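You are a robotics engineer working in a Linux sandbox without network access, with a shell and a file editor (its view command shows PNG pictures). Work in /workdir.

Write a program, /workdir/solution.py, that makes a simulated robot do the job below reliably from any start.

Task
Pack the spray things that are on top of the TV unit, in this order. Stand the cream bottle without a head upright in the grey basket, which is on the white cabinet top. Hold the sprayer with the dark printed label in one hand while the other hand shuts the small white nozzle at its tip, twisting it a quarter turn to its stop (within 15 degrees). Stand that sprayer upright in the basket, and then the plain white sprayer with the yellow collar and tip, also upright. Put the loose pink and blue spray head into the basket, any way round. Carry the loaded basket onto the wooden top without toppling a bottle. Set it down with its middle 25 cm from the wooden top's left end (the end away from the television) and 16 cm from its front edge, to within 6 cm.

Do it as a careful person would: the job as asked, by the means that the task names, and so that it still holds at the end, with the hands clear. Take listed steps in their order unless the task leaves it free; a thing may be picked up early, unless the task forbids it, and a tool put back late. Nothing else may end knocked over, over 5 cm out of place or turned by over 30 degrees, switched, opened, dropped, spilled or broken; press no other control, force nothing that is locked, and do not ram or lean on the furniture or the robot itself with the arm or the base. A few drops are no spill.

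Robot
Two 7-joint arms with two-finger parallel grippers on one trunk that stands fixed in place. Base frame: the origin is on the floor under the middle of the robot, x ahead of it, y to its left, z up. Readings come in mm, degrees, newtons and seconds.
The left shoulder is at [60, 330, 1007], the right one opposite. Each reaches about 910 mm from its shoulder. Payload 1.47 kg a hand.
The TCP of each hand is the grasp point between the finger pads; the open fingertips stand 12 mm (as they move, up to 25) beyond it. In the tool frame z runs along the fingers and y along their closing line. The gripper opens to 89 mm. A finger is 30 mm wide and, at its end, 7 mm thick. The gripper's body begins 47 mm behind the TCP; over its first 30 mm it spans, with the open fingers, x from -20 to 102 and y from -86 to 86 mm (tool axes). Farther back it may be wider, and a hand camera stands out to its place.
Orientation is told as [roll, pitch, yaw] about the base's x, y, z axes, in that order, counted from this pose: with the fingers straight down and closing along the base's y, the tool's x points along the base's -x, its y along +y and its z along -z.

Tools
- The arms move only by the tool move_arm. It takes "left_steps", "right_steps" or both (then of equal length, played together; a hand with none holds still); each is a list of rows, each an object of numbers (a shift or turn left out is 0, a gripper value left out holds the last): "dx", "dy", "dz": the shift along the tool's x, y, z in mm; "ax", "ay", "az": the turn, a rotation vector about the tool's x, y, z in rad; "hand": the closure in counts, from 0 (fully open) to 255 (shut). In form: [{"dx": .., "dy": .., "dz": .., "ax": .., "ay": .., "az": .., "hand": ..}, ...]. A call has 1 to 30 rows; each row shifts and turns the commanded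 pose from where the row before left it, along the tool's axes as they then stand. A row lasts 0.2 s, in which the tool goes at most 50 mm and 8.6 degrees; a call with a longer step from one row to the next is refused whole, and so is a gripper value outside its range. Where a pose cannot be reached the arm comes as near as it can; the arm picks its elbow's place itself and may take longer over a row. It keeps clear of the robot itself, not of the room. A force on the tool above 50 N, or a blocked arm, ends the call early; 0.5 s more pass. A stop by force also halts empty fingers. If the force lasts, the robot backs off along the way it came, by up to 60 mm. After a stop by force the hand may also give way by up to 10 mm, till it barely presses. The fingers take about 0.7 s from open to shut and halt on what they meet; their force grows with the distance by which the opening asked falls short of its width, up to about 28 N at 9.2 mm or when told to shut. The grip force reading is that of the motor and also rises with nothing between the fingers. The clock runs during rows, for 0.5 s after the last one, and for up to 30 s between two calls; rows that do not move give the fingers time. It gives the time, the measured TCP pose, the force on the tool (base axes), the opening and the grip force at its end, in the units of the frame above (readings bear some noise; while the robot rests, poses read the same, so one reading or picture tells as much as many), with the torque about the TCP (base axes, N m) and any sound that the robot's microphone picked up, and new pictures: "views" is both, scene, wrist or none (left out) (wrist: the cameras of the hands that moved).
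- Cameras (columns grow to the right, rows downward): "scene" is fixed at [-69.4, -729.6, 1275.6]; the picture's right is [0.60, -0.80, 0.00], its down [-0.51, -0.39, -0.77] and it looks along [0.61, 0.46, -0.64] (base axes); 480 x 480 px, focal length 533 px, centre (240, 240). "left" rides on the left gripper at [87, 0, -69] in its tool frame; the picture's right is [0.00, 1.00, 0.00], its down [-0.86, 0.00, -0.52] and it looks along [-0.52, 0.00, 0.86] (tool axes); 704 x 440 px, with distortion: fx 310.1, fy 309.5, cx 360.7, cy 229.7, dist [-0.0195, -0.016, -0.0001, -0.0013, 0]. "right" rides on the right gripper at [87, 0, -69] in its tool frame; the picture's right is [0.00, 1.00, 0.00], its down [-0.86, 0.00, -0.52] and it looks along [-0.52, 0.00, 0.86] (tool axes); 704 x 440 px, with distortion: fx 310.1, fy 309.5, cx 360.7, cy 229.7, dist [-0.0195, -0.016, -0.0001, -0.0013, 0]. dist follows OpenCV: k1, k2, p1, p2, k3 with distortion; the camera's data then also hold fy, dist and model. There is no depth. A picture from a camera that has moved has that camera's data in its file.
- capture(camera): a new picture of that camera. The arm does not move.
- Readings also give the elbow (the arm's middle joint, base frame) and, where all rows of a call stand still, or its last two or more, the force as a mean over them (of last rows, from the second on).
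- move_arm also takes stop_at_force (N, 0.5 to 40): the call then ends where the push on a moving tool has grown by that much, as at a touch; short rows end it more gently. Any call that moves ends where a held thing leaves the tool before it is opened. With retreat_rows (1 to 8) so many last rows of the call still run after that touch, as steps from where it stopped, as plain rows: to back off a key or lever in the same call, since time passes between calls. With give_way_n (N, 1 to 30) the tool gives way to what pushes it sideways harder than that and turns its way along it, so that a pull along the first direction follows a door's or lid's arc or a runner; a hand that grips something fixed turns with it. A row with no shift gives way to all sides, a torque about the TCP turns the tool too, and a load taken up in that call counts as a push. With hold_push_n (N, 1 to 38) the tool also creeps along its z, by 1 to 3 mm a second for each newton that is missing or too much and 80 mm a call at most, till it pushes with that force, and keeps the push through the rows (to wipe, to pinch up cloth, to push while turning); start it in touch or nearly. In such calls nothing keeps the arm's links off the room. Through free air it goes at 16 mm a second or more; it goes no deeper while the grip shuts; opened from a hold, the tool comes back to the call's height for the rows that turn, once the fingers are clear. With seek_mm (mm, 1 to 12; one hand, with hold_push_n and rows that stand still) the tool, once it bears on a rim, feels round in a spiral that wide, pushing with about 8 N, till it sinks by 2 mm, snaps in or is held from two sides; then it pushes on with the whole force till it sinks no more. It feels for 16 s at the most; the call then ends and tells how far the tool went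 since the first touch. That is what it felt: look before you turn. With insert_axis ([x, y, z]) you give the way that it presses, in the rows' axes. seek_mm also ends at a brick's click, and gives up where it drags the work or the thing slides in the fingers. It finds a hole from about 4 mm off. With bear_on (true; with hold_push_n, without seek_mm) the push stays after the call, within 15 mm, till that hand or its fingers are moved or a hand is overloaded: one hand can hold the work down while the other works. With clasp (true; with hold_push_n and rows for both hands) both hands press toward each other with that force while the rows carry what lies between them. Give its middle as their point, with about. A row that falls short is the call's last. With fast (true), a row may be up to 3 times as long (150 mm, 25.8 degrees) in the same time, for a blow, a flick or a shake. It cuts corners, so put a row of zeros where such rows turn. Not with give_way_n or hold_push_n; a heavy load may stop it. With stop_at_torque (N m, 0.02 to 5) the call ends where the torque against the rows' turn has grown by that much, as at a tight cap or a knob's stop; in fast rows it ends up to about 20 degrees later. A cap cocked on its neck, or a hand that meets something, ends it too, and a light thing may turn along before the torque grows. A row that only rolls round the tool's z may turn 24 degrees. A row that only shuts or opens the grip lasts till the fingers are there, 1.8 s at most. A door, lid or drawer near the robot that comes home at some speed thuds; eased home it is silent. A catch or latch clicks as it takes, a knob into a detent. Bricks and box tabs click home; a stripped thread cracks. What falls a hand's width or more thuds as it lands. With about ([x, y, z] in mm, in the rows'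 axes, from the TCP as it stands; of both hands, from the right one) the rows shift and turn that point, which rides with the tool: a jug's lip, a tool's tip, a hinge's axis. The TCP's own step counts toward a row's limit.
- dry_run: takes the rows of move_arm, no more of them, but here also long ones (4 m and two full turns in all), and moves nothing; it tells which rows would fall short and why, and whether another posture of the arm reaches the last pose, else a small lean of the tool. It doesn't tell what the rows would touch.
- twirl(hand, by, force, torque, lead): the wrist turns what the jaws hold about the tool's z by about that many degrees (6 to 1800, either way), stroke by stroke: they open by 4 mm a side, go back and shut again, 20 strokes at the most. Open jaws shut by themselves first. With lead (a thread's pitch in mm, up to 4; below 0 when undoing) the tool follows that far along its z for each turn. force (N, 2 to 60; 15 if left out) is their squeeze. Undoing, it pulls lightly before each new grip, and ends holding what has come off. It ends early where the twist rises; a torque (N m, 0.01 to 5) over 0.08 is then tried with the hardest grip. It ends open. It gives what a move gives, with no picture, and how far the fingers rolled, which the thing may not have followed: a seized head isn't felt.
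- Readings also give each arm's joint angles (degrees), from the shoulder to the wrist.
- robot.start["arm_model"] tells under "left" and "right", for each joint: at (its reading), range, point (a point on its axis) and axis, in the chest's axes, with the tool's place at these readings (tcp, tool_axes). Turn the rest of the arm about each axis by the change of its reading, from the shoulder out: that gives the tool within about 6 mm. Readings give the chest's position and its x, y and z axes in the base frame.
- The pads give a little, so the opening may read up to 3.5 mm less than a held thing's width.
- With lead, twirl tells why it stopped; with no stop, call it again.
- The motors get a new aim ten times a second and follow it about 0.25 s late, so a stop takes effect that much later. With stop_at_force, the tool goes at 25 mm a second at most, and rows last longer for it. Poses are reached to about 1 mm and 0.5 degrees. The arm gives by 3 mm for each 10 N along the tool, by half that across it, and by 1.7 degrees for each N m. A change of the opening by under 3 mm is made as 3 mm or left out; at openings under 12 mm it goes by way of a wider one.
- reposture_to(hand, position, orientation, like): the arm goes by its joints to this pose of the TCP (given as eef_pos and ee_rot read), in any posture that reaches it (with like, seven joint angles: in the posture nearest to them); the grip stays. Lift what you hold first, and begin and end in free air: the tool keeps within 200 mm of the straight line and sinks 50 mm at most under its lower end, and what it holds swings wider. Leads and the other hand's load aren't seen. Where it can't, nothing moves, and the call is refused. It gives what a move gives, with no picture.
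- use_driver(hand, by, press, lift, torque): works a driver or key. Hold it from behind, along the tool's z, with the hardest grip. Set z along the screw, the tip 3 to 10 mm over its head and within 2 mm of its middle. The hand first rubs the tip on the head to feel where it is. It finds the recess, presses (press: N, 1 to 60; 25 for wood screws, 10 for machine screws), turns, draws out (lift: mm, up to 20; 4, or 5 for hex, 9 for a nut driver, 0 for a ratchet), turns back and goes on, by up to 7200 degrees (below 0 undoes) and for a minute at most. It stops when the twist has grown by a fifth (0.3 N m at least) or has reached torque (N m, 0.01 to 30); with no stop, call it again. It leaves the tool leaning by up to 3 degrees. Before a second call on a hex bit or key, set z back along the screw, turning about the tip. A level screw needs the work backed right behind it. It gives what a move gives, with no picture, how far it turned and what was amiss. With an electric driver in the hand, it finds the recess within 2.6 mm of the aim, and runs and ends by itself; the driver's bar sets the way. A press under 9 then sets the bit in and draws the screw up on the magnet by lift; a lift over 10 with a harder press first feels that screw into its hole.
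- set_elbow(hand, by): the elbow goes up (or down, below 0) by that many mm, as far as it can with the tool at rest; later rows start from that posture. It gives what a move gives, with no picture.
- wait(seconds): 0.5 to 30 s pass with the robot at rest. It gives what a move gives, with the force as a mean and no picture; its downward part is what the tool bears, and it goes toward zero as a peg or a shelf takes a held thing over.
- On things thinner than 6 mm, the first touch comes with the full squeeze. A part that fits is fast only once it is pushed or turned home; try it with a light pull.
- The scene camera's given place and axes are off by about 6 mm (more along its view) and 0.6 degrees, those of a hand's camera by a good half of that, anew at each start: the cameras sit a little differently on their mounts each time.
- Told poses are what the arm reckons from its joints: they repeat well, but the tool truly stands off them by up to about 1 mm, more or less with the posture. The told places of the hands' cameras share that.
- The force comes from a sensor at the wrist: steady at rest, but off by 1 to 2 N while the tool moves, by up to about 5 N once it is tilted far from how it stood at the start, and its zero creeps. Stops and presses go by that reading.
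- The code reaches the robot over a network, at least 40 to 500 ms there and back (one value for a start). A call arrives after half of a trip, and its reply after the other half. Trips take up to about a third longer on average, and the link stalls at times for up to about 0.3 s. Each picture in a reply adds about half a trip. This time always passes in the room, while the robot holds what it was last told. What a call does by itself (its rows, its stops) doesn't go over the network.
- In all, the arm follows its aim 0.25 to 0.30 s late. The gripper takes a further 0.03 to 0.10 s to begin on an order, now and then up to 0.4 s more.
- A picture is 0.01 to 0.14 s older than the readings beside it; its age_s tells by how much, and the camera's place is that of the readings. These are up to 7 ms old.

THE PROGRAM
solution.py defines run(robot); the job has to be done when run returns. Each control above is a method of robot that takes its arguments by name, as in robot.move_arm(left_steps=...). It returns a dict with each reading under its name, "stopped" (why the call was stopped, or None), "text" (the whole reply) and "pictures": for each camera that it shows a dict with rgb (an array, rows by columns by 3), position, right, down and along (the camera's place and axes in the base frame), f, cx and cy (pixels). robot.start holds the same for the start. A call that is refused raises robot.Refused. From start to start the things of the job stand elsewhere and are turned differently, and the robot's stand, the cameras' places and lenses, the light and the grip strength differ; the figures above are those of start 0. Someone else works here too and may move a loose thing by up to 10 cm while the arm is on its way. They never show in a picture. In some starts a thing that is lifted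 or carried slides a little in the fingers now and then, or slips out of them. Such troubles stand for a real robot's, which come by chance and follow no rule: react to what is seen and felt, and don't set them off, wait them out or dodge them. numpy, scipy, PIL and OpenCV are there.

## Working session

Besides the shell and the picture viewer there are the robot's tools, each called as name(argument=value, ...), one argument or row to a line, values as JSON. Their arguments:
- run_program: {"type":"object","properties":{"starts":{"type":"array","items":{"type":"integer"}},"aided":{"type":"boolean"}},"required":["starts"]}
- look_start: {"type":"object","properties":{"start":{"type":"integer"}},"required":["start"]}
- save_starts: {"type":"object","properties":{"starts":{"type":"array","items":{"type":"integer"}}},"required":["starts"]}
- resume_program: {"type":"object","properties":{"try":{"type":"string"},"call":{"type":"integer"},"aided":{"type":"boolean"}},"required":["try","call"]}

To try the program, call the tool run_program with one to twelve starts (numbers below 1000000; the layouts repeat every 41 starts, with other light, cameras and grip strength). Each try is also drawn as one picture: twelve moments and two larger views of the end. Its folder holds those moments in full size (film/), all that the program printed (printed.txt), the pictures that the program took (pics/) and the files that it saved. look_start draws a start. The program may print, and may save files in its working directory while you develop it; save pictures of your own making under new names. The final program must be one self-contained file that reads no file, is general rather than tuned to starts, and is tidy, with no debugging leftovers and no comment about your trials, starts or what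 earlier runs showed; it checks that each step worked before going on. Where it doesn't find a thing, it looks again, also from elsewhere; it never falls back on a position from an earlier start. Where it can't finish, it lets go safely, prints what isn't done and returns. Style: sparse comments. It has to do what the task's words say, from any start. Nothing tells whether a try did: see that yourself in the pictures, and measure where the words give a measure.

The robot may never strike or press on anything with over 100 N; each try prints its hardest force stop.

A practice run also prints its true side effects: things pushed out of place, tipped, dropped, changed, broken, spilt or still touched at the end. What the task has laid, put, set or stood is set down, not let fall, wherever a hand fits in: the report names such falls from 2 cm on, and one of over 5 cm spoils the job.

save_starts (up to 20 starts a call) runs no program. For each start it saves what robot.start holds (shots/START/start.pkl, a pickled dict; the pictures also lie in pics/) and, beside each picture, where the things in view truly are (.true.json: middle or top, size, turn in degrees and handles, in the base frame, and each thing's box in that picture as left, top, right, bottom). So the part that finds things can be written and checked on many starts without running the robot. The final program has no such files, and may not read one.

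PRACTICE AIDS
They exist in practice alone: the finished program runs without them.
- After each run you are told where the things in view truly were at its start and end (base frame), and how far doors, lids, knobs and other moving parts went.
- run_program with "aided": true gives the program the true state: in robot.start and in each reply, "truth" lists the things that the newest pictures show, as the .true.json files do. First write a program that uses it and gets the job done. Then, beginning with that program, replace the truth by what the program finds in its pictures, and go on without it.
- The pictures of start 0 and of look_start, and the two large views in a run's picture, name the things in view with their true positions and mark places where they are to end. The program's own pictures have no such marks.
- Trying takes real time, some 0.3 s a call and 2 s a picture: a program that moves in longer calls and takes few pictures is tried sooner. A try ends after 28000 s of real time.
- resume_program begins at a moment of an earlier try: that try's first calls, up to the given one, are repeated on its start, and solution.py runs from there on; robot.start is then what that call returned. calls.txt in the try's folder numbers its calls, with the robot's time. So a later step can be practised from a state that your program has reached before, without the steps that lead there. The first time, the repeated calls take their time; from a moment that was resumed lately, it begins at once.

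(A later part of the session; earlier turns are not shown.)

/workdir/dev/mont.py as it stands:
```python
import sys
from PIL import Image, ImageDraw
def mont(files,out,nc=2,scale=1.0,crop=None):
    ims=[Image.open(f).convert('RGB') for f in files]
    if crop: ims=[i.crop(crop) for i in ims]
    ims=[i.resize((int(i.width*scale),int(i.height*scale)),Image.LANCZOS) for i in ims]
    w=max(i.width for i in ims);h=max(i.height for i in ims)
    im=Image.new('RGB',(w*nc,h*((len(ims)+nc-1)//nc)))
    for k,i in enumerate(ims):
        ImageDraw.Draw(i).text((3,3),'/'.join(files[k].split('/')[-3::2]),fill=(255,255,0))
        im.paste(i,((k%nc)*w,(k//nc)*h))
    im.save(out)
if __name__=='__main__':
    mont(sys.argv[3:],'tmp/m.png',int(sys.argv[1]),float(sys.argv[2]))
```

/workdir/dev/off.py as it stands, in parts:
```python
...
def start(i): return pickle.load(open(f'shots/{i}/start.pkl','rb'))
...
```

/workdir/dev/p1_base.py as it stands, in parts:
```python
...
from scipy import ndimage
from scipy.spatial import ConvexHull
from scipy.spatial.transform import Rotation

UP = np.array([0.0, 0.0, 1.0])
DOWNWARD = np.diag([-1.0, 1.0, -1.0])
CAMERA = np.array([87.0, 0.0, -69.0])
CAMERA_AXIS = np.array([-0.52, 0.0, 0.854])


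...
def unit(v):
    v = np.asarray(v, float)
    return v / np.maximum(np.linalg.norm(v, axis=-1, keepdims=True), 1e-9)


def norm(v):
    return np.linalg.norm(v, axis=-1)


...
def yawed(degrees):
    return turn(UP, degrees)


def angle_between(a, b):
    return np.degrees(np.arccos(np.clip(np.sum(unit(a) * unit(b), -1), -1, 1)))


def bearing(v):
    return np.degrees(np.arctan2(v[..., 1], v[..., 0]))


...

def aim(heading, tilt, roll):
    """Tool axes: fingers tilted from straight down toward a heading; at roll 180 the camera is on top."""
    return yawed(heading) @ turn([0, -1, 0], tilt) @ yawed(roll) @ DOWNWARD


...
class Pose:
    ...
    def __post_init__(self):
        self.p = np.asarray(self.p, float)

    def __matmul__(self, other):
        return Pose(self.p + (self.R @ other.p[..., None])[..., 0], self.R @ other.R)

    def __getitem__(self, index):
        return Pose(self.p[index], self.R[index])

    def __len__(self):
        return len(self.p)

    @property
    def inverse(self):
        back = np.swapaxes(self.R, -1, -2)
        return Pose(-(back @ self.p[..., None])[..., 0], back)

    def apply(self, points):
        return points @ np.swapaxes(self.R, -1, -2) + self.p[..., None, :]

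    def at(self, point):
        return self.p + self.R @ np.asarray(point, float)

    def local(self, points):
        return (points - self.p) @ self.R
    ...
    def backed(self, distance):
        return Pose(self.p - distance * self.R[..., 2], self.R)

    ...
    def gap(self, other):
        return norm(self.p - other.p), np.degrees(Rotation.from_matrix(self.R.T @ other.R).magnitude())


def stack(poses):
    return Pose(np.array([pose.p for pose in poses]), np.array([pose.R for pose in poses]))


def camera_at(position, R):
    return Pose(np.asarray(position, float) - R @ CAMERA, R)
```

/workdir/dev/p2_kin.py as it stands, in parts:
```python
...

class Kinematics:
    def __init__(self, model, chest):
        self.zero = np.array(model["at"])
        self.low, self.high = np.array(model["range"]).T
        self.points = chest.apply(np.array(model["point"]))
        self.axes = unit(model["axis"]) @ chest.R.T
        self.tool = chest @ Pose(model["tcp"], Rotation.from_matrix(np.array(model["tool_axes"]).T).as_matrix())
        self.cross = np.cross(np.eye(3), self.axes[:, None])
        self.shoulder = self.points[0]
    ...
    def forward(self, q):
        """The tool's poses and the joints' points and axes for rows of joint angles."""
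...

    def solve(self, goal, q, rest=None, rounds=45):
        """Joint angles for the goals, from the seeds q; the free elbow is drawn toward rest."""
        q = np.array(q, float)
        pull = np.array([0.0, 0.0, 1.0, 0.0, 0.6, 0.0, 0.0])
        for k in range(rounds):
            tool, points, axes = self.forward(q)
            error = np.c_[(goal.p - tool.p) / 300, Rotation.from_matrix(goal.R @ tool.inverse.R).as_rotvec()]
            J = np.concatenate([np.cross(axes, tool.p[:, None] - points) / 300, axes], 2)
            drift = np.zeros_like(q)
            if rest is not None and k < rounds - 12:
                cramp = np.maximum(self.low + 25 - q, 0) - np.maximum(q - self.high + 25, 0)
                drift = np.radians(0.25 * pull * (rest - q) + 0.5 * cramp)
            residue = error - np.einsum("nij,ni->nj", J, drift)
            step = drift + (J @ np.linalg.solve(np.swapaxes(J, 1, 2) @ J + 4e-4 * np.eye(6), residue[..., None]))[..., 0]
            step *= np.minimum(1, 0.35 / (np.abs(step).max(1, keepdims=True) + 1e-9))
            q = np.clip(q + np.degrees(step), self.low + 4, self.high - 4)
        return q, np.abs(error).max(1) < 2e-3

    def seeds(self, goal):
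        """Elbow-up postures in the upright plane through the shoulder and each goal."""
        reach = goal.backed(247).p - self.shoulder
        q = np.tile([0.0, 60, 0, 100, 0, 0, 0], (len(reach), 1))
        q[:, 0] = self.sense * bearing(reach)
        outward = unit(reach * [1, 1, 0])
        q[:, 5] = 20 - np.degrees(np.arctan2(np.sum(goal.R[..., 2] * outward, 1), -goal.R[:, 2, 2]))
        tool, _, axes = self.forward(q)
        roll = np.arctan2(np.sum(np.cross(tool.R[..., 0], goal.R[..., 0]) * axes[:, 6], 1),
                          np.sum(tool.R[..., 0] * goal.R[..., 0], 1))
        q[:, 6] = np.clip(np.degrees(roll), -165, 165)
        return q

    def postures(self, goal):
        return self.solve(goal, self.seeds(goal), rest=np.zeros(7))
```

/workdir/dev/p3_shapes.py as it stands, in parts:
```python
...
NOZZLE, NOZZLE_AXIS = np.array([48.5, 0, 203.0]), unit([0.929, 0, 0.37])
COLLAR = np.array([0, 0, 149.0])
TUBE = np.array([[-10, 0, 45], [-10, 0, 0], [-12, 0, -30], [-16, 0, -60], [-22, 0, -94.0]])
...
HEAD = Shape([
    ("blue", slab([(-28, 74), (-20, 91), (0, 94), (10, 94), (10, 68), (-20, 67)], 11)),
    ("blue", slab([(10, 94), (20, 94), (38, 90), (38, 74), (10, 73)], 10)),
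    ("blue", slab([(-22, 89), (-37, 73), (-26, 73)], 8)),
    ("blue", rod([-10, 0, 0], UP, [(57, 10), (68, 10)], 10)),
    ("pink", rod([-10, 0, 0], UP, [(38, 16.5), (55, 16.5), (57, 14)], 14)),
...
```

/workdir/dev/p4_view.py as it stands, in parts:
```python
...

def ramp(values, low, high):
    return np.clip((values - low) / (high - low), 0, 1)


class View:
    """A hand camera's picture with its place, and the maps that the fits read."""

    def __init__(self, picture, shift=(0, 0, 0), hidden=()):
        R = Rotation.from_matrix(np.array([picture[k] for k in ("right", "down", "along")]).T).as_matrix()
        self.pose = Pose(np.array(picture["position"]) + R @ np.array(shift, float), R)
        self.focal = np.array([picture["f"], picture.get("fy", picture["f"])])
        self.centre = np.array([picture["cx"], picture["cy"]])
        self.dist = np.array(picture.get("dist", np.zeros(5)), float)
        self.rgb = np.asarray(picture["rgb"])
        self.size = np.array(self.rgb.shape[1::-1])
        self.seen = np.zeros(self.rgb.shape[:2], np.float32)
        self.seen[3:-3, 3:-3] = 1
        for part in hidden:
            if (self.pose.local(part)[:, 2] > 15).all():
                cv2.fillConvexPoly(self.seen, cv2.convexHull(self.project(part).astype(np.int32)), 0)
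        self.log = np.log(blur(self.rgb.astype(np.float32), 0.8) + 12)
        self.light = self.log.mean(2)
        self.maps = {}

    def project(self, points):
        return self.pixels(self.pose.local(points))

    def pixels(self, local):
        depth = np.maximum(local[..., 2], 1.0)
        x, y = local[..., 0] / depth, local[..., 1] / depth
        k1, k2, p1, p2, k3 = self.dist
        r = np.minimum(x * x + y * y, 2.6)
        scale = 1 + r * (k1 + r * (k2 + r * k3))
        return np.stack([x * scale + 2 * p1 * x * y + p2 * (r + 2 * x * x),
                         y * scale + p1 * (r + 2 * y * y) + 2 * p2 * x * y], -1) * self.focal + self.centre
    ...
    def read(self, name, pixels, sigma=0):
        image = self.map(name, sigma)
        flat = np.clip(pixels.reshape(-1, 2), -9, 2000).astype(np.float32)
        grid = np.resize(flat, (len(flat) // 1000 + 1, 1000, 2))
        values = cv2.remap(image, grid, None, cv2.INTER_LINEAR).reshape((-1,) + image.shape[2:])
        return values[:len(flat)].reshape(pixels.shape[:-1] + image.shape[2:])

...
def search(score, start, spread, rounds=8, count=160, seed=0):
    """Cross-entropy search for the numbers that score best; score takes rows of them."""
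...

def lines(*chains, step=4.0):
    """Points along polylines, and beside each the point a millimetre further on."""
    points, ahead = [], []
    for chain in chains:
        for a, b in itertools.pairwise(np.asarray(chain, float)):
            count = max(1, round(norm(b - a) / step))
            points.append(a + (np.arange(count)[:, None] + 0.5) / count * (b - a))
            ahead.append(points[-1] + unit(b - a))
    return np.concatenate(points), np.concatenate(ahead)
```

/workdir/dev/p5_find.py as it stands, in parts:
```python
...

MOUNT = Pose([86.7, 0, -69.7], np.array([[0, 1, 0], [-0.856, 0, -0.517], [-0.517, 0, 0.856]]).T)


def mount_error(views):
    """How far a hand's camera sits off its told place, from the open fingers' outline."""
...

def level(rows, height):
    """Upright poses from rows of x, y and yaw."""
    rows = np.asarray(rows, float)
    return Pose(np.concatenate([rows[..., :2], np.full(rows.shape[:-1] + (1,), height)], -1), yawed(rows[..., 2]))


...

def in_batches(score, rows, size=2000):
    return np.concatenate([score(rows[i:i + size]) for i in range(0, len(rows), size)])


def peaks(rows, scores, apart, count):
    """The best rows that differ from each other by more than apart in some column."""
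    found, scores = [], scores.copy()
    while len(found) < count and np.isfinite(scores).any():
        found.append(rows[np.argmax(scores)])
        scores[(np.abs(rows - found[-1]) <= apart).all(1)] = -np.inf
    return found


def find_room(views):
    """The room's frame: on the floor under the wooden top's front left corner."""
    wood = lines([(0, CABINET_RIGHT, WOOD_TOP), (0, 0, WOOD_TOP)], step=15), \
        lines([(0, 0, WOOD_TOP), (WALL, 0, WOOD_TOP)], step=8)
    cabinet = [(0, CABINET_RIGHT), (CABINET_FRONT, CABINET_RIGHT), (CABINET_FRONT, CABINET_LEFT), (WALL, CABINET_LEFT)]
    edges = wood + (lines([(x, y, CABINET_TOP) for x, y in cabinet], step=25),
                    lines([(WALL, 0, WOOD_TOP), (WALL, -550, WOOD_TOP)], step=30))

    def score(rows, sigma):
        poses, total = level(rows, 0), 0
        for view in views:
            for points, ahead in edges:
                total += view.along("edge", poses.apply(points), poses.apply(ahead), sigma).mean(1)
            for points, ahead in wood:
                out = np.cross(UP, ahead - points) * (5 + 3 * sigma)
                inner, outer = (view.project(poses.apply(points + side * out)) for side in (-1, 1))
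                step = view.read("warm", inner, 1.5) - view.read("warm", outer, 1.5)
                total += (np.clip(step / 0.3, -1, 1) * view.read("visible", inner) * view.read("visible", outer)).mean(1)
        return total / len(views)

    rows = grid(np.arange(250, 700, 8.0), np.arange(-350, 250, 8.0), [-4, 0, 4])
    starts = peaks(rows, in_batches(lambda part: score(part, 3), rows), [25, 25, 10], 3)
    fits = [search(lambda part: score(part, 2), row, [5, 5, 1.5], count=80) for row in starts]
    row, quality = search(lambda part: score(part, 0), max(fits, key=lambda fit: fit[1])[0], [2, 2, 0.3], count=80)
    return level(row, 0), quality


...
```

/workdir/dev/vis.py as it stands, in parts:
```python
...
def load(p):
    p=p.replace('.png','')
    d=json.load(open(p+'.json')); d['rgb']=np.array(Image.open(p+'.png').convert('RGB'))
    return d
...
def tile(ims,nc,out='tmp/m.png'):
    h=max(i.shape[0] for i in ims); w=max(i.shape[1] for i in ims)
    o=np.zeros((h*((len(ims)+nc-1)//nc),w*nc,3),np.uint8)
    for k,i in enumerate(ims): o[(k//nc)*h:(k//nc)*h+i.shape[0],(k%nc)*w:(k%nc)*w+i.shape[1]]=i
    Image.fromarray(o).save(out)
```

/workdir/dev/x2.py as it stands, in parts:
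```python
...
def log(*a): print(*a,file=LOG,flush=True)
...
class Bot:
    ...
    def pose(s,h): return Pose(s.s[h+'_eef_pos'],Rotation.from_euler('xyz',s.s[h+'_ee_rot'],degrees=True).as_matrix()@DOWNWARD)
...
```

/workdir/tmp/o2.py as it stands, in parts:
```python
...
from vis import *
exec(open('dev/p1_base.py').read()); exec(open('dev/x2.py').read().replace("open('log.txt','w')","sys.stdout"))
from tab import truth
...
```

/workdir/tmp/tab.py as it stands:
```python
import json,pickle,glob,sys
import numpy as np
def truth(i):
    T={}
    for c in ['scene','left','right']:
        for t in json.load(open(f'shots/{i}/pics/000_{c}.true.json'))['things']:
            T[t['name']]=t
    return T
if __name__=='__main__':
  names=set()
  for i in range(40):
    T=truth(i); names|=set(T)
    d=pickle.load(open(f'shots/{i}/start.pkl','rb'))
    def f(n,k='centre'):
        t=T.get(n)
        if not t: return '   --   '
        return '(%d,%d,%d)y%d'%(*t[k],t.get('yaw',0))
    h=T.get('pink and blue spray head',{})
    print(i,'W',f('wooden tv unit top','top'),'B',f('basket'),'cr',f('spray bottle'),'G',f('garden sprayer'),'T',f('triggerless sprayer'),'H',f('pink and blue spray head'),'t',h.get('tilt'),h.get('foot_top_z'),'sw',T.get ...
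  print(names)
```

```bash
cd /workdir; grep -n 'left t 3\|left t 4\|Mz\|right t 5\|right t 6' runs/008_start4/log.txt | cut -c1-200; echo; grep  'left t 3\|left t 4\|Mz\|TRUTH\|weigh left\|stopped' runs/008_start18/log.txt | cut -c1-170 | head -32; ls runs/008_start4/pics | grep png | tr '\n' ' '; ls runs/008_start4/film
```

```text
1:jump left t 3.9 at [429.5 249.8 800.3] err [0.6 0.3] q [11.3, -1.7, -7.1, 166.2, -25.8, -10.4, 15.6] F [-0.1, -0.1, -0.2] M [0.01, -0.03, 0.02] o 88.8 
28:jump left t 38.6 at [470.5 119.8 850.5] err [0.7 0.1] q [-7.6, 12.2, 14.7, 135.0, 71.6, 55.5, -139.0] F [-0.2, -0.2, -0.4] M [-0.04, -0.02, 0.06] o 34.0 
30:jump left t 41.3 at [471.8   2.6 776.6] err [0.8 0.3] q [-51.7, 84.9, 65.5, 132.6, -12.5, 7.1, -93.9] F [0.0, -0.5, -0.4] M [-0.03, -0.02, 0.04] o 34.0 
31:go left t 42.9 at [470.5 -53.5 753.8] err [1.2 0.2] q [-40.7, 89.0, 64.1, 126.7, -12.6, 1.5, -93.1] F [-0.3, -0.2, -0.5] M [-0.05, -0.03, 0.09] o 34.0 
34:Mz -0.027 [-44.6, 98.4, 62.8, 122.6, -55.2, 6.8, -154.1] [-0.3, -0.2, -0.3] 14.8 21.2 8.9 stopped in row 11 (left hand): the torque grew by the amount asked; the commanded pose is now the measured 
39:jump right t 58.5 at [525.  117.4 744.5] err [0.6 0.2] q [44.5, 41.4, -0.4, 111.9, 1.1, -3.2, -0.7] F [-0.4, -0.6, -0.9] M [0.11, -0.08, 0.01] o 21.2 
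40:go right t 59.9 at [525.1 117.1 627.9] err [0.9 0.2] q [43.9, 60.1, 0.2, 102.7, 0.8, -13.0, -0.8] F [-0.3, -0.5, -1.0] M [0.1, -0.08, 0.0] o 21.2 
41:go right t 62.6 at [525.2 117.7 605.3] err [2.4 0.1] q [44.0, 64.0, 0.1, 99.8, 0.9, -13.9, -0.8] F [-0.1, -0.4, -0.1] M [0.03, -0.08, 0.01] o 21.2 stopped in row 9 (right hand): the force on the to
43:go right t 65.5 at [499.9  92.1 736.4] err [1.  0.2] q [43.4, 38.7, 0.5, 120.1, 0.8, -8.7, -0.8] F [-0.2, -0.5, -0.5] M [0.09, -0.06, 0.01] o 54.8 

jump left t 3.9 at [429.3 250.  799.9] err [0.7 0.2] q [17.3, -2.0, -11.3, 166.6, -19.5, -10.0, 11.0] F [0.3, 0.4, -0.4] M [-0.07, 0.03, -0.02] o 88.8 
   TRUTH spray bottle [589.0, -112.0, 519.0] yaw -3.0 tilt 0 [442.0, 597.0]
   TRUTH spray bottle [590.0, -113.0, 619.0] yaw -3.0 tilt 0 [541.0, 697.0]
go right t 20.6 at [626.8  80.8 562.5] err [13.4  0.1] q [35.9, 81.0, 0.4, 79.8, 1.1, -20.8, -1.2] F [-0.4, 0.1, 0.8] M [0.01, -0.08, -0.02] o 37.2 stopped in row 6 (righ
   TRUTH spray bottle [630.0, 82.0, 500.0] yaw 8.0 tilt 0 [423.0, 578.0]
   TRUTH garden sprayer [550.0, -279.0, 519.0] yaw -90.0 tilt 0 [442.0, 597.0]
   TRUTH garden sprayer [549.0, -281.0, 619.0] yaw -90.0 tilt 0 [541.0, 697.0]
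   TRUTH garden sprayer [469.0, -121.0, 622.0] yaw -90.0 tilt 0 [544.0, 700.0]
jump left t 39.2 at [470.3 119.6 850.4] err [0.6 0.2] q [-3.9, 12.0, 10.9, 135.0, 72.2, 56.0, -139.2] F [0.8, -0.4, -0.2] M [0.03, 0.04, -0.08] o 34.4 
jump left t 41.9 at [470.4   1.6 775.9] err [0.6 0.2] q [-51.5, 84.9, 65.4, 132.8, -11.8, 6.7, -94.4] F [0.8, -0.5, -0.3] M [0.01, 0.01, -0.08] o 34.4 
go left t 44.1 at [468.8 -53.9 753.1] err [1.5 0.3] q [-40.4, 88.5, 64.0, 127.0, -11.9, 1.0, -93.4] F [1.0, -0.4, 0.0] M [0.05, 0.03, -0.12] o 34.4 
weigh left [1.3, -0.5, 0.0] [0.06, 0.0, -0.06] 14.8
Mz 0.007 [-44.7, 99.2, 63.1, 122.0, -56.2, 7.8, -151.8] [0.7, 0.3, 0.5] 14.8 21.3 7.2 stopped in row 11 (left hand): the torque grew by the amount asked; the commanded po
   TRUTH garden sprayer [470.0, -122.0, 622.0] yaw -90.0 tilt 1 [544.0, 700.0]
go right t 63.2 at [536.2 153.1 615.9] err [12.9  0.3] q [45.8, 65.6, -0.2, 92.2, 1.0, -7.7, -0.9] F [0.0, 0.0, 0.2] M [0.04, -0.07, -0.02] o 21.3 stopped in row 6 (right
   TRUTH garden sprayer [535.0, 149.0, 500.0] yaw -134.0 tilt 0 [423.0, 578.0]
   TRUTH triggerless sprayer [550.0, -449.0, 519.0] yaw -90.0 tilt 0 [442.0, 597.0]
   TRUTH triggerless sprayer [550.0, -450.0, 621.0] yaw -90.0 tilt 0 [543.0, 698.0]
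go right t 82.5 at [459.4  63.8 615.1] err [12.1  0.2] q [44.7, 56.0, 0.1, 120.4, 0.6, -26.5, -0.2] F [0.0, -0.1, 0.8] M [0.01, -0.04, -0.01] o 21.6 stopped in row 7 (rig
   TRUTH triggerless sprayer [458.0, 62.0, 500.0] yaw -136.0 tilt 0 [423.0, 578.0]
weigh left [0.2, 0.0, -0.1] [0.0, 0.03, 0.0] 25.5
weigh left [-0.2, 0.0, 0.0] [0.19, -0.19, -0.03] 3.1
   TRUTH basket [543.0, 113.0, 474.0] yaw -174.0 tilt 0 [420.0, 527.0]
weigh left [-0.4, 0.0, -1.7] [0.13, 0.05, 0.0] 3.1
   TRUTH basket [543.0, 114.0, 478.0] yaw -174.0 tilt 2 [419.0, 537.0]
weigh left [0.3, 0.0, -3.3] [0.01, 0.55, 0.0] 3.1
   TRUTH basket [544.0, 114.0, 487.0] yaw -174.0 tilt 2 [427.0, 547.0]
weigh left [0.1, -0.1, -3.4] [0.02, 0.53, -0.01] 3.1
   TRUTH basket [544.0, 115.0, 512.0] yaw -174.0 tilt 1 [456.0, 568.0]
   TRUTH basket [547.0, 114.0, 473.0] yaw -174.0 tilt 0 [420.0, 527.0]
weigh left [0.3, 0.1, 0.1] [0.0, 0.04, 0.0] 26.0
weigh left [0.4, 2.8, 1.9] [0.11, 0.12, -0.09] 3.1
000_left.png 000_right.png 000_scene.png 002_left.png 005_right.png 008_right.png 012_right.png 018_right.png 022_right.png 025_right.png 028_right.png 033_left.png 034_left.png 034_scene.png 035_right.png 038_left.png 038_scene.png 041_right.png 049_right.png 053_right.png 056_right.png 062_right.png 068_left.png 075_left.png 078_left.png 080_left.png 083_scene.png 086_left.png 091_left.png 098_right.png 106_left.png 106_right.png 110_left.png 110_right.png 114_left.png 114_right.png 117_left.png 117_right.png 00_0s.png
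01_14s.png
02_33s.png
03_43s.png
04_56s.png
05_70s.png
06_89s.png
07_101s.png
08_106s.png
09_122s.png
10_148s.png
11_158s.png
```

View /workdir/runs/008_start4/film.png

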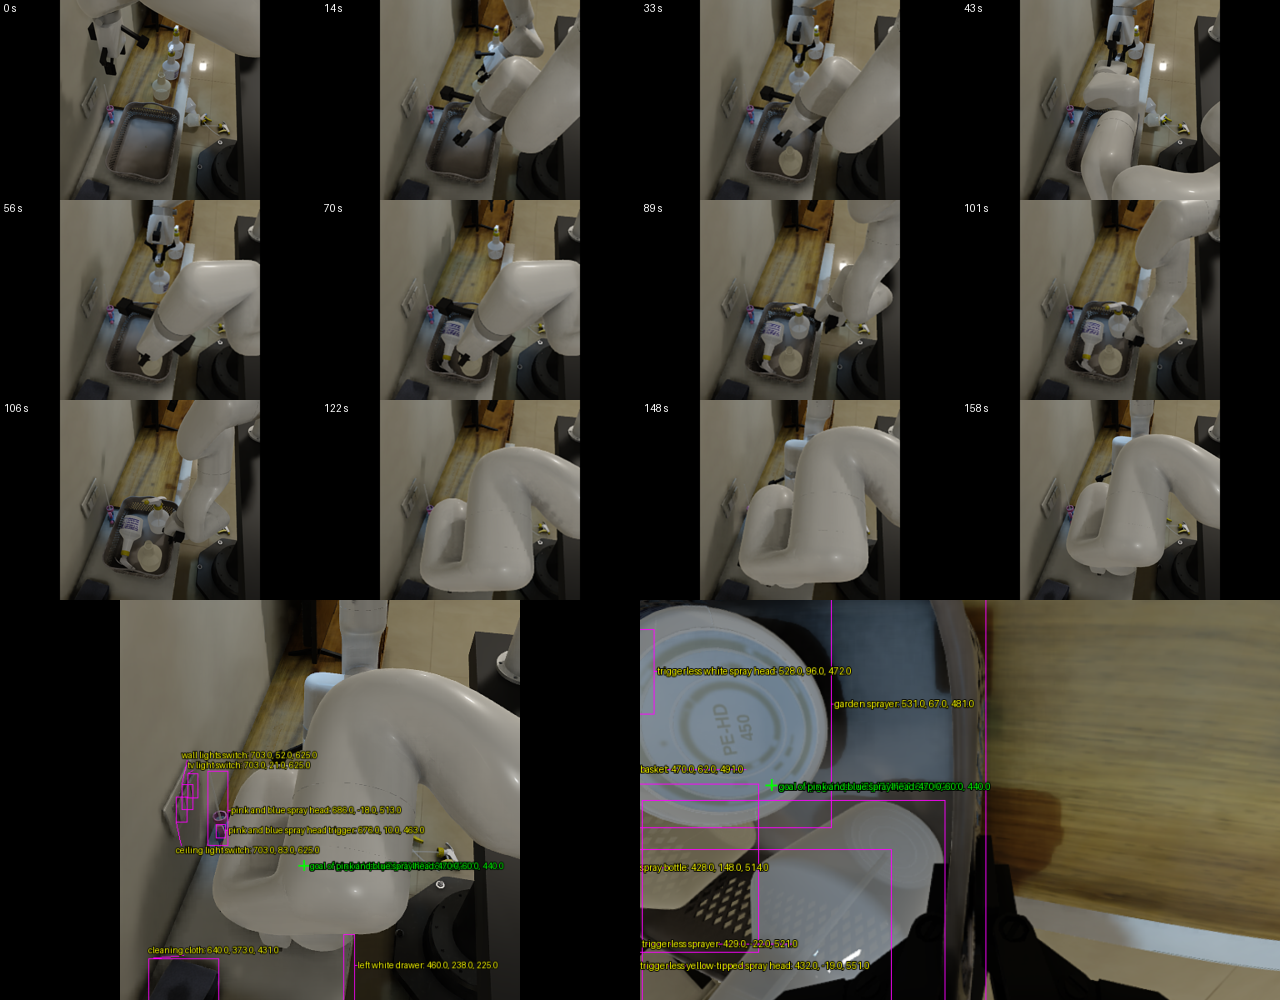

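```bash
cd /workdir; cat > tmp/a1.py <<'EOF'
exec(open('/workdir/dev/off.py').read())
import re
s=start(4); ch=Pose(s['chest position'],np.array(s['chest axes']).T); K={h:Kinematics(s['arm_model'][h],ch) for h in('left','right')}
for r in ('008_start4','008_start18'):
    a,b=[View(load(f'runs/{r}/pics/{n}_left')) for n in('034','038')]
    print('hand turned',np.degrees(Rotation.from_matrix((a.pose@MOUNT.inverse).R.T@(b.pose@MOUNT.inverse).R).as_rotvec()))
L=[l for l in open('runs/008_start4/log.txt') if re.match('(jump|go) right',l)]
Q=[np.array(eval(re.search(r' q (\[.*?\])',l).group(1))) for l in L]
for i in range(1,len(L)):
    if L[i].startswith('jump'):
        q=Q[i-1]+np.linspace(0,1,9)[:,None]*(Q[i]-Q[i-1]); P=K['right'].forward(q)[0]
        print(L[i][:22],P.p[:,2],np.abs(Q[i]-Q[i-1]).max().round())
print(s['arm_model']['left']['range'],s['arm_model']['right']['range'])
EOF
python3 tmp/a1.py; grep Mz runs/006_start1/log.txt | cut -c1-100; sed -n 26,50p runs/008_start4/calls.txt | tr '\n' ';'; p=runs/008_start4/pics; python3 dev/mont.py 3 0.7 $p/025_right.png $p/033_left.png $p/034_left.png $p/035_right.png $p/038_left.png $p/041_right.png $p/049_right.png $p/068_left.png $p/075_left.png
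```

```text
hand turned [ 0.3 -0.5 94.7]
hand turned [ 0.2  0.  93. ]
jump right t 11.4 at [ [849.4 826.1 801.  774.7 747.9 721.1 695.1 670.8 648.8] 75.0
jump right t 17.4 at [ [679.2 674.3 671.3 670.1 670.7 673.2 677.4 683.4 691. ] 41.0
jump right t 27.6 at [ [674.4 667.2 662.3 660.3 661.9 667.6 677.8 692.8 712.4] 141.0
jump right t 33.3 at [ [733.3 726.8 722.  718.9 717.7 718.7 722.1 728.  736.7] 41.0
jump right t 58.5 at [ [736.7 725.8 716.8 710.4 707.5 709.  715.3 727.2 744.8] 96.0
jump right t 70.2 at [ [735.5 720.4 708.1 699.  693.4 691.7 694.1 700.8 712.1] 145.0
jump right t 78.2 at [ [734.1 720.  710.8 706.6 706.9 711.4 719.7 731.3 745.8] 142.0
jump right t 85.8 at [ [735.5 754.  771.5 788.  803.2 817.2 829.7 840.8 850.4] 42.0
jump right t 126.6 at  [850.4 835.5 817.3 796.2 772.7 747.1 720.1 692.1 663.7] 52.0
[[-175.0, 175.0], [-116.0, 118.0], [-175.0, 175.0], [-3.0, 181.0], [-175.0, 175.0], [-95.0, 178.0], [-175.0, 175.0]] [[-175.0, 175.0], [-116.0, 118.0], [-175.0, 175.0], [-3.0, 181.0], [-175.0, 175.0], [-95.0, 178.0], [-175.0, 175.0]]
0 Mz -0.026 0.054 [-0.1, 2.2, 1.4] 14.5 38.9 79.8 None
1 Mz -0.048 0.024 [-0.1, 2.3, 1.3] 14.5 38.9 70.3 None
2 Mz -0.039 0.048 [-0.2, 1.7, 1.8] 14.5 38.9 60.3 None
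3 Mz -0.043 -0.004 [0.2, 1.6, 2.6] 14.5 38.9 50.4 None
4 Mz -0.041 -0.009 [0.1, 1.6, 2.1] 14.5 38.9 40.3 None
5 Mz -0.039 0.046 [0.2, 1.4, 3.0] 14.5 38.9 30.5 None
6 Mz -0.03 0.037 [-0.3, 1.8, 3.0] 14.5 38.9 20.6 None
7 Mz -0.041 0.031 [-0.3, 2.1, 2.8] 14.5 38.9 10.8 None
8 Mz -0.039 0.019 [-0.3, 2.3, 3.7] 14.5 38.9 0.3 None
9 Mz -0.087 0.072 [-0.3, 2.2, 2.5] 14.5 38.9 -0.0 None
10 Mz -0.165 0.197 [-0.4, 3.3, 2.1] 14.5 38.9 -0.0 None
26 41.3 s reposture_to;27 41.4 s capture;28 42.9 s move_arm;29 43.1 s capture;30 44.4 s move_arm;31 46.0 s wait;32 49.1 s move_arm;33 50.3 s move_arm;34 51.6 s move_arm;35 51.7 s capture;36 55.7 s reposture_to;37 58.5 s reposture_to;38 59.9 s move_arm;39 62.6 s move_arm;40 63.9 s move_arm;41 65.5 s move_arm;42 66.6 s move_arm;43 70.2 s reposture_to;44 70.3 s capture;45 71.7 s move_arm;46 72.9 s move_arm;47 74.2 s move_arm;48 78.2 s reposture_to;49 79.5 s move_arm;50 81.2 s move_arm;
```

View /workdir/tmp/m.png

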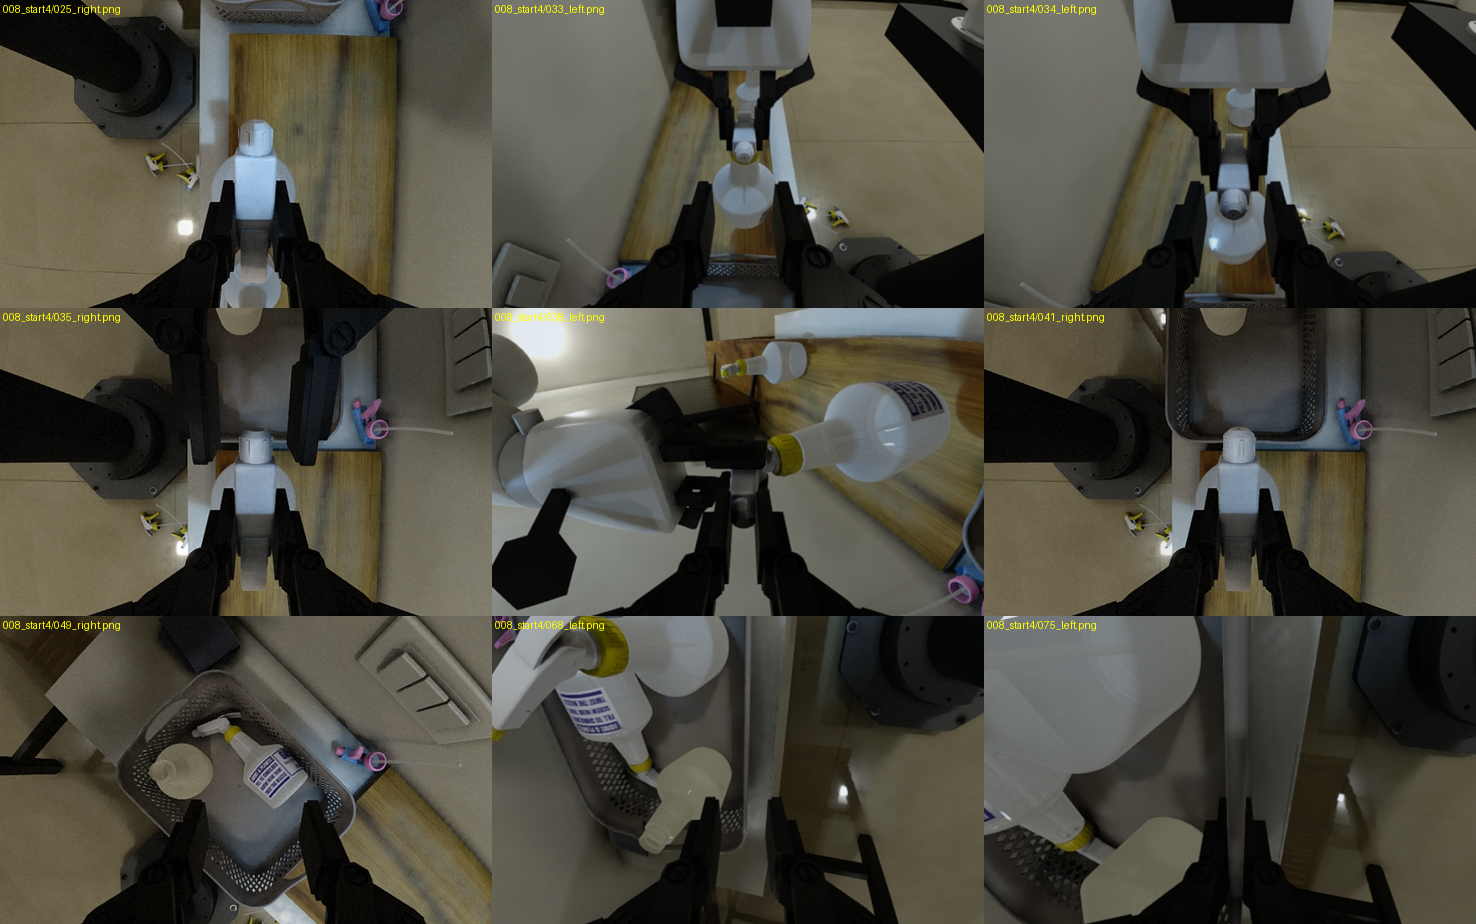

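```bash
cd /workdir
python3 - <<'EOF'
exec(open('/workdir/dev/off.py').read())
s=start(4); ch=Pose(s['chest position'],np.array(s['chest axes']).T); K={h:Kinematics(s['arm_model'][h],ch) for h in('left','right')}
for h in K:
    t,p,a=K[h].forward(np.array([[0,60,0,100,0,20,0.]])); print(h,t.p,t.R.round(2).tolist()); print(np.c_[p[0],a[0]])
print([k for k in s]); print({k:(v if k!='rgb' else v.shape) for k,v in s['pictures']['left'].items()})
for i in range(0,40,6):
    s=start(i); print(s['chest position'],s['left_eef_pos'],s['right_eef_pos'],s['left_joint angles'],s['right_joint angles'])
EOF
grep -h -i 'REFUSED\|short' runs/00*/log.txt | cut -c1-400 | head
```

```text
left [[605.9 329.9 565.9]] [[[1.0, -0.0, 0.0], [-0.0, -1.0, 0.0], [0.0, -0.0, -1.0]]]
[[  59.9  330.  1007.     0.     0.    -1. ]
 [  59.9  330.  1007.    -0.     1.     0. ]
 [ 313.7  330.  1153.5   -0.9    0.    -0.5]
 [ 339.9  329.9 1108.    -0.     1.    -0. ]
 [ 529.9  330.   812.7   -0.3    0.     0.9]
 [ 529.9  330.   812.7    0.     1.     0. ]
 [ 605.9  330.   715.7   -0.    -0.     1. ]]
right [[ 605.8 -330.3  565.9]] [[[1.0, -0.0, 0.0], [-0.0, -1.0, -0.0], [0.0, 0.0, -1.0]]]
[[  59.9 -330.  1007.     0.     0.     1. ]
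 [  59.9 -330.  1007.     0.     1.     0. ]
 [ 313.6 -330.  1153.5    0.9   -0.     0.5]
 [ 339.9 -330.1 1108.1    0.     1.    -0. ]
 [ 529.8 -330.1  812.7    0.3   -0.    -0.9]
 [ 529.8 -330.1  812.7    0.     1.     0. ]
 [ 605.9 -330.2  715.7    0.    -0.    -1. ]]
['stopped', 'text', 'time', 'left_eef_pos', 'left_ee_rot', 'left_contact_force', 'left_moment', 'left_opening', 'left_grasp_force', 'left_joint angles', 'left_elbow', 'right_eef_pos', 'right_ee_rot', 'right_contact_force', 'right_moment', 'right_opening', 'right_grasp_force', 'right_joint angles', 'right_elbow', 'chest position', 'chest axes', 'pictures', 'arm_model']
{'position': array([484.5,  63. , 921.7]), 'right': array([ 0.,  1., -0.]), 'down': array([ 0.9, -0. ,  0.5]), 'along': array([ 0.5, -0. , -0.9]), 'f': 310.1, 'cx': 360.7, 'cy': 229.7, 'fy': 309.5, 'dist': array([-0., -0., -0., -0.,  0.]), 'model': 'radial', 'age_s': 0.106, 'rgb': (440, 704, 3)}
[-0.1, 0.1, 1007.0] [628.8, 122.3, 835.2] [318.7, -227.7, 902.3] [-3.8, 37.8, 30.1, 91.4, -21.6, 56.7, -146.9] [56.6, -41.5, -34.1, 158.0, -25.2, 60.7, -137.3]
[-0.0, -0.1, 1006.9] [462.2, -3.7, 920.4] [367.0, -281.1, 900.7] [22.0, 13.2, 19.1, 109.2, -5.1, 58.4, -136.7] [67.4, -45.5, -54.2, 151.1, -39.5, 65.8, -138.3]
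[0.1, 0.1, 1007.0] [622.9, 105.5, 887.8] [337.7, -198.4, 830.0] [-9.3, 37.0, 41.0, 87.9, -25.9, 64.8, -142.9] [59.0, -21.0, -36.4, 159.6, -19.7, 39.3, -140.1]
[0.2, 0.1, 1006.9] [606.4, 48.0, 838.9] [325.8, -216.6, 849.9] [4.4, 39.2, 29.7, 88.4, -21.7, 58.1, -139.9] [57.8, -30.6, -37.6, 161.2, -25.3, 46.7, -137.9]
[0.1, -0.0, 1007.2] [615.5, 114.4, 826.8] [355.9, -296.3, 899.7] [-8.9, 39.1, 37.4, 94.4, -27.5, 56.0, -142.0] [64.0, -49.5, -53.4, 153.2, -41.2, 67.9, -138.9]
[-0.0, 0.2, 1007.0] [532.9, 35.4, 930.8] [538.5, -373.7, 877.7] [5.6, 20.8, 30.4, 99.3, -11.6, 63.0, -140.3] [102.2, -37.0, -98.6, 119.7, -42.5, 61.7, -154.9]
[-0.2, -0.1, 1006.9] [507.2, 26.9, 889.3] [367.4, -328.3, 856.4] [11.3, 19.5, 25.2, 107.2, -9.9, 55.5, -139.0] [52.9, -35.4, -54.6, 156.3, -36.6, 52.2, -151.6]
```

```bash
cd /workdir; python3 - <<'EOF'
s=open('dev/p1_base.py').read()
s=s.replace('''from scipy.spatial import ConvexHull
''','''from scipy.sparse.csgraph import dijkstra
from scipy.spatial import ConvexHull
from scipy.spatial.distance import cdist
''')
s=s.replace('''CAMERA = np.array([87.0, 0.0, -69.0])
CAMERA_AXIS = np.array([-0.52, 0.0, 0.854])
''','''

class Mishap(Exception):
    """A step went wrong; it may be tried again after a new look."""
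''')
s=s.replace('''def aim(heading''','''def ramp(values, low, high):
    return np.clip((values - low) / (high - low), 0, 1)


def grid(*ranges):
    return np.stack(np.meshgrid(*ranges, indexing="ij"), -1).reshape(-1, len(ranges)).astype(float)


def lines(*chains, step=4.0):
    """Points along polylines, and beside each the point a millimetre further on."""
    points, ahead = [], []
    for chain in chains:
        for a, b in itertools.pairwise(np.asarray(chain, float)):
            count = max(1, round(norm(b - a) / step))
            points.append(a + (np.arange(count)[:, None] + 0.5) / count * (b - a))
            ahead.append(points[-1] + unit(b - a))
    return np.concatenate(points), np.concatenate(ahead)


def peaks(rows, scores, apart, count):
    """The best rows that differ from each other by more than apart in some column."""
    found, scores = [], scores.copy()
    while len(found) < count and np.isfinite(scores).any():
        found.append(rows[np.argmax(scores)])
        scores[(np.abs(rows - found[-1]) <= apart).all(1)] = -np.inf
    return np.array(found)


def cheapest(costs, count):
    order = np.argsort(costs)[:count]
    return order[np.isfinite(costs[order])]


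def aim(heading''')
s=s.replace('''        self.p = np.asarray(self.p, float)

''','''        self.p, self.R = np.asarray(self.p, float), np.asarray(self.R, float)
        batch = np.broadcast_shapes(self.p.shape[:-1], self.R.shape[:-2])
        self.p, self.R = np.broadcast_to(self.p, batch + (3,)), np.broadcast_to(self.R, batch + (3, 3))

''')
s=s.replace('''    def apply(self, points):''','''    @property
    def tilt(self):
        return angle_between(self.R[..., 2], UP)

    def apply(self, points):''')
s=s.replace("Rotation.from_matrix(self.R.T @ other.R).magnitude()","Rotation.from_matrix(self.inverse.R @ other.R).magnitude()")
s=s[:s.index('def camera_at')]+'''def pairs(first, second):
    """Every pose of the first batch composed with every pose of the second."""
    both = first[:, None] @ second[None]
    return Pose(both.p.reshape(-1, 3), both.R.reshape(-1, 3, 3))


def level(rows, height):
    """Upright poses from rows of x, y and yaw."""
    rows = np.asarray(rows, float)
    return Pose(rows * [1, 1, 0] + np.multiply.outer(height, UP), yawed(rows[..., 2]))
'''
open('dev/p1_base.py','w').write(s)

s=open('dev/p4_view.py').read()
s=s[:s.index('\n\ndef lines(')]
s=s.replace('''def ramp(values, low, high):
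    return np.clip((values - low) / (high - low), 0, 1)


''','')
open('dev/p4_view.py','w').write(s)
s=open('dev/p5_find.py').read()
s=s[:s.index('def level(')]+s[s.index('def in_batches'):s.index('def peaks')]+s[s.index('def find_room'):]
s=s.replace('''MOUNT = Pose([86.7, 0, -69.7], np.array([[0, 1, 0], [-0.856, 0, -0.517], [-0.517, 0, 0.856]]).T)


''','')
open('dev/p5_find.py','w').write(s)

s=open('dev/p2_kin.py').read()
s=s[:s.index('    def seeds')]+'''    def seeds(self, goal):
        """Elbow-up postures near each goal: with a straight wrist, and with the wrist bent either way."""
        upper, fore = 298.0, 351.0
        reach = goal.backed(247).p - self.shoulder
        out, drop = norm(reach[:, :2]) - 60, -reach[:, 2]
        span = np.clip(np.hypot(out, drop), 200, upper + fore - 5)
        q = np.zeros((len(reach), 7))
        q[:, 0] = self.sense * bearing(reach)
        q[:, 1] = 80 + np.degrees(np.arctan2(drop, out) - np.arccos((upper**2 + span**2 - fore**2) / (2 * upper * span)))
        q[:, 3] = 203 - np.degrees(np.arccos((upper**2 + fore**2 - span**2) / (2 * upper * fore)))
        tool, _, axes = self.forward(q)
        bend = np.cross(axes[:, 5], tool.R[..., 2])
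        ahead, down, aside = (np.sum(goal.R[..., 2] * v, 1) for v in (tool.R[..., 2], bend, np.cross(axes[:, 4], bend)))
        q = np.array([q, q, q])
        q[0, :, 5] = np.degrees(np.arctan2(down, ahead))
        for seed, sign in zip(q[1:], (1, -1)):
            seed[:, 4], seed[:, 5] = np.degrees([np.arctan2(sign * aside, sign * down),
                                                 sign * np.arctan2(np.hypot(down, aside), ahead)])
        for seed in q:
            tool, _, axes = self.forward(seed)
            seed[:, 6] = np.degrees(np.arctan2(np.sum(np.cross(tool.R[..., 0], goal.R[..., 0]) * axes[:, 6], 1),
                                               np.sum(tool.R[..., 0] * goal.R[..., 0], 1)))
        return np.clip(q.reshape(-1, 7), self.low + 10, self.high - 10)

    def strain(self, q):
        """Grows toward the joints' ends, the stretched arm and twisted postures."""
        cramp = np.maximum(30 - np.minimum(q - self.low, self.high - q), 0) / [16, 16, 16, 24, 16, 16, 16]
        stretch = np.maximum(75 - q[:, 3], 0) / 22
        return (cramp**2).sum(1) + stretch**2 + (q[:, 2] / 80) ** 2 + (q[:, 4] / 110) ** 2 + np.where(q[:, 3] < 36, np.inf, 0)

    def postures(self, goal):
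        """The easiest posture for each goal, and its strain (infinite out of reach)."""
        each = np.arange(len(goal))
        q, reached = self.solve(goal[np.tile(each, 3)], self.seeds(goal), rest=np.zeros(7))
        strain = np.where(reached, self.strain(q), np.inf)
        best = strain.reshape(3, -1).argmin(0) * len(each) + each
        return q[best], strain[best]
'''
s=s.replace("rest=None, rounds=45","rest=None, rounds=32").replace("rounds - 12","rounds - 8")
s=s.replace("            step *= np.minimum(1, 0.35 / (np.abs(step).max(1, keepdims=True) + 1e-9))\n","            step *= np.minimum(1, 0.35 / (np.abs(step).max(1, keepdims=True) + 1e-9))\n            if rest is None and np.abs(error).max() < 5e-4:\n                break\n")
s=s.replace("Rotation.from_matrix(goal.R @ tool.inverse.R).as_rotvec()]","spin(goal.R @ tool.inverse.R)]")
s=s.replace('''class Kinematics:''','''def spin(R):
    """Rotation vectors of turns by less than half a circle."""
    skew = (R - np.swapaxes(R, -1, -2))[..., [2, 0, 1], [1, 2, 0]]
    return unit(skew) * np.arctan2(norm(skew), np.trace(R, axis1=-2, axis2=-1) - 1)[..., None]


class Kinematics:''')
open('dev/p2_kin.py','w').write(s)

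s=open('dev/p3_shapes.py').read()
s=s.replace('''COLLAR = np''','''MOUNT = Pose([86.7, 0, -69.7], np.array([[0, 1, 0], [-0.856, 0, -0.517], [-0.517, 0, 0.856]]).T)
COLLAR = np''')
open('dev/p3_shapes.py','w').write(s)
EOF
cat > tmp/k4.py <<'EOF'
exec(open('/workdir/dev/off.py').read())
s=start(4); ch=Pose(s['chest position'],np.array(s['chest axes']).T); K={h:Kinematics(s['arm_model'][h],ch) for h in('left','right')}
rng=np.random.default_rng(0); N=300
for h,sg in(('left',1),('right',-1)):
    G=Pose(np.c_[rng.uniform(380,720,N),sg*rng.uniform(-200,600,N),rng.uniform(450,800,N)],aim(rng.uniform(-100,100,N),rng.uniform(0,65,N),rng.uniform(-180,180,N)))
    t=time.time(); q,c=K[h].postures(G); t=time.time()-t
    best=np.full(N,np.inf)
    for k in range(12):
        sd=K[h].seeds(G)[:N]+rng.normal(0,1,(N,7))*[20,15,45,15,80,40,120]
        q2,ok=K[h].solve(G,np.clip(sd,K[h].low+5,K[h].high-5),rest=np.zeros(7),rounds=70); best=np.minimum(best,np.where(ok,K[h].strain(q2),np.inf))
    print(h,t,np.isfinite(c).mean(),np.isfinite(best).mean(),(c<2).mean(),(best<2).mean(),((c>best+.5)&(best<2)).mean())
EOF
python3 tmp/k4.py
```

```text
left 0.16160249710083008 0.8933333333333333 0.8866666666666667 0.8633333333333333 0.86 0.0
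right 0.16317057609558105 0.91 0.9133333333333333 0.8966666666666666 0.89 0.0
```

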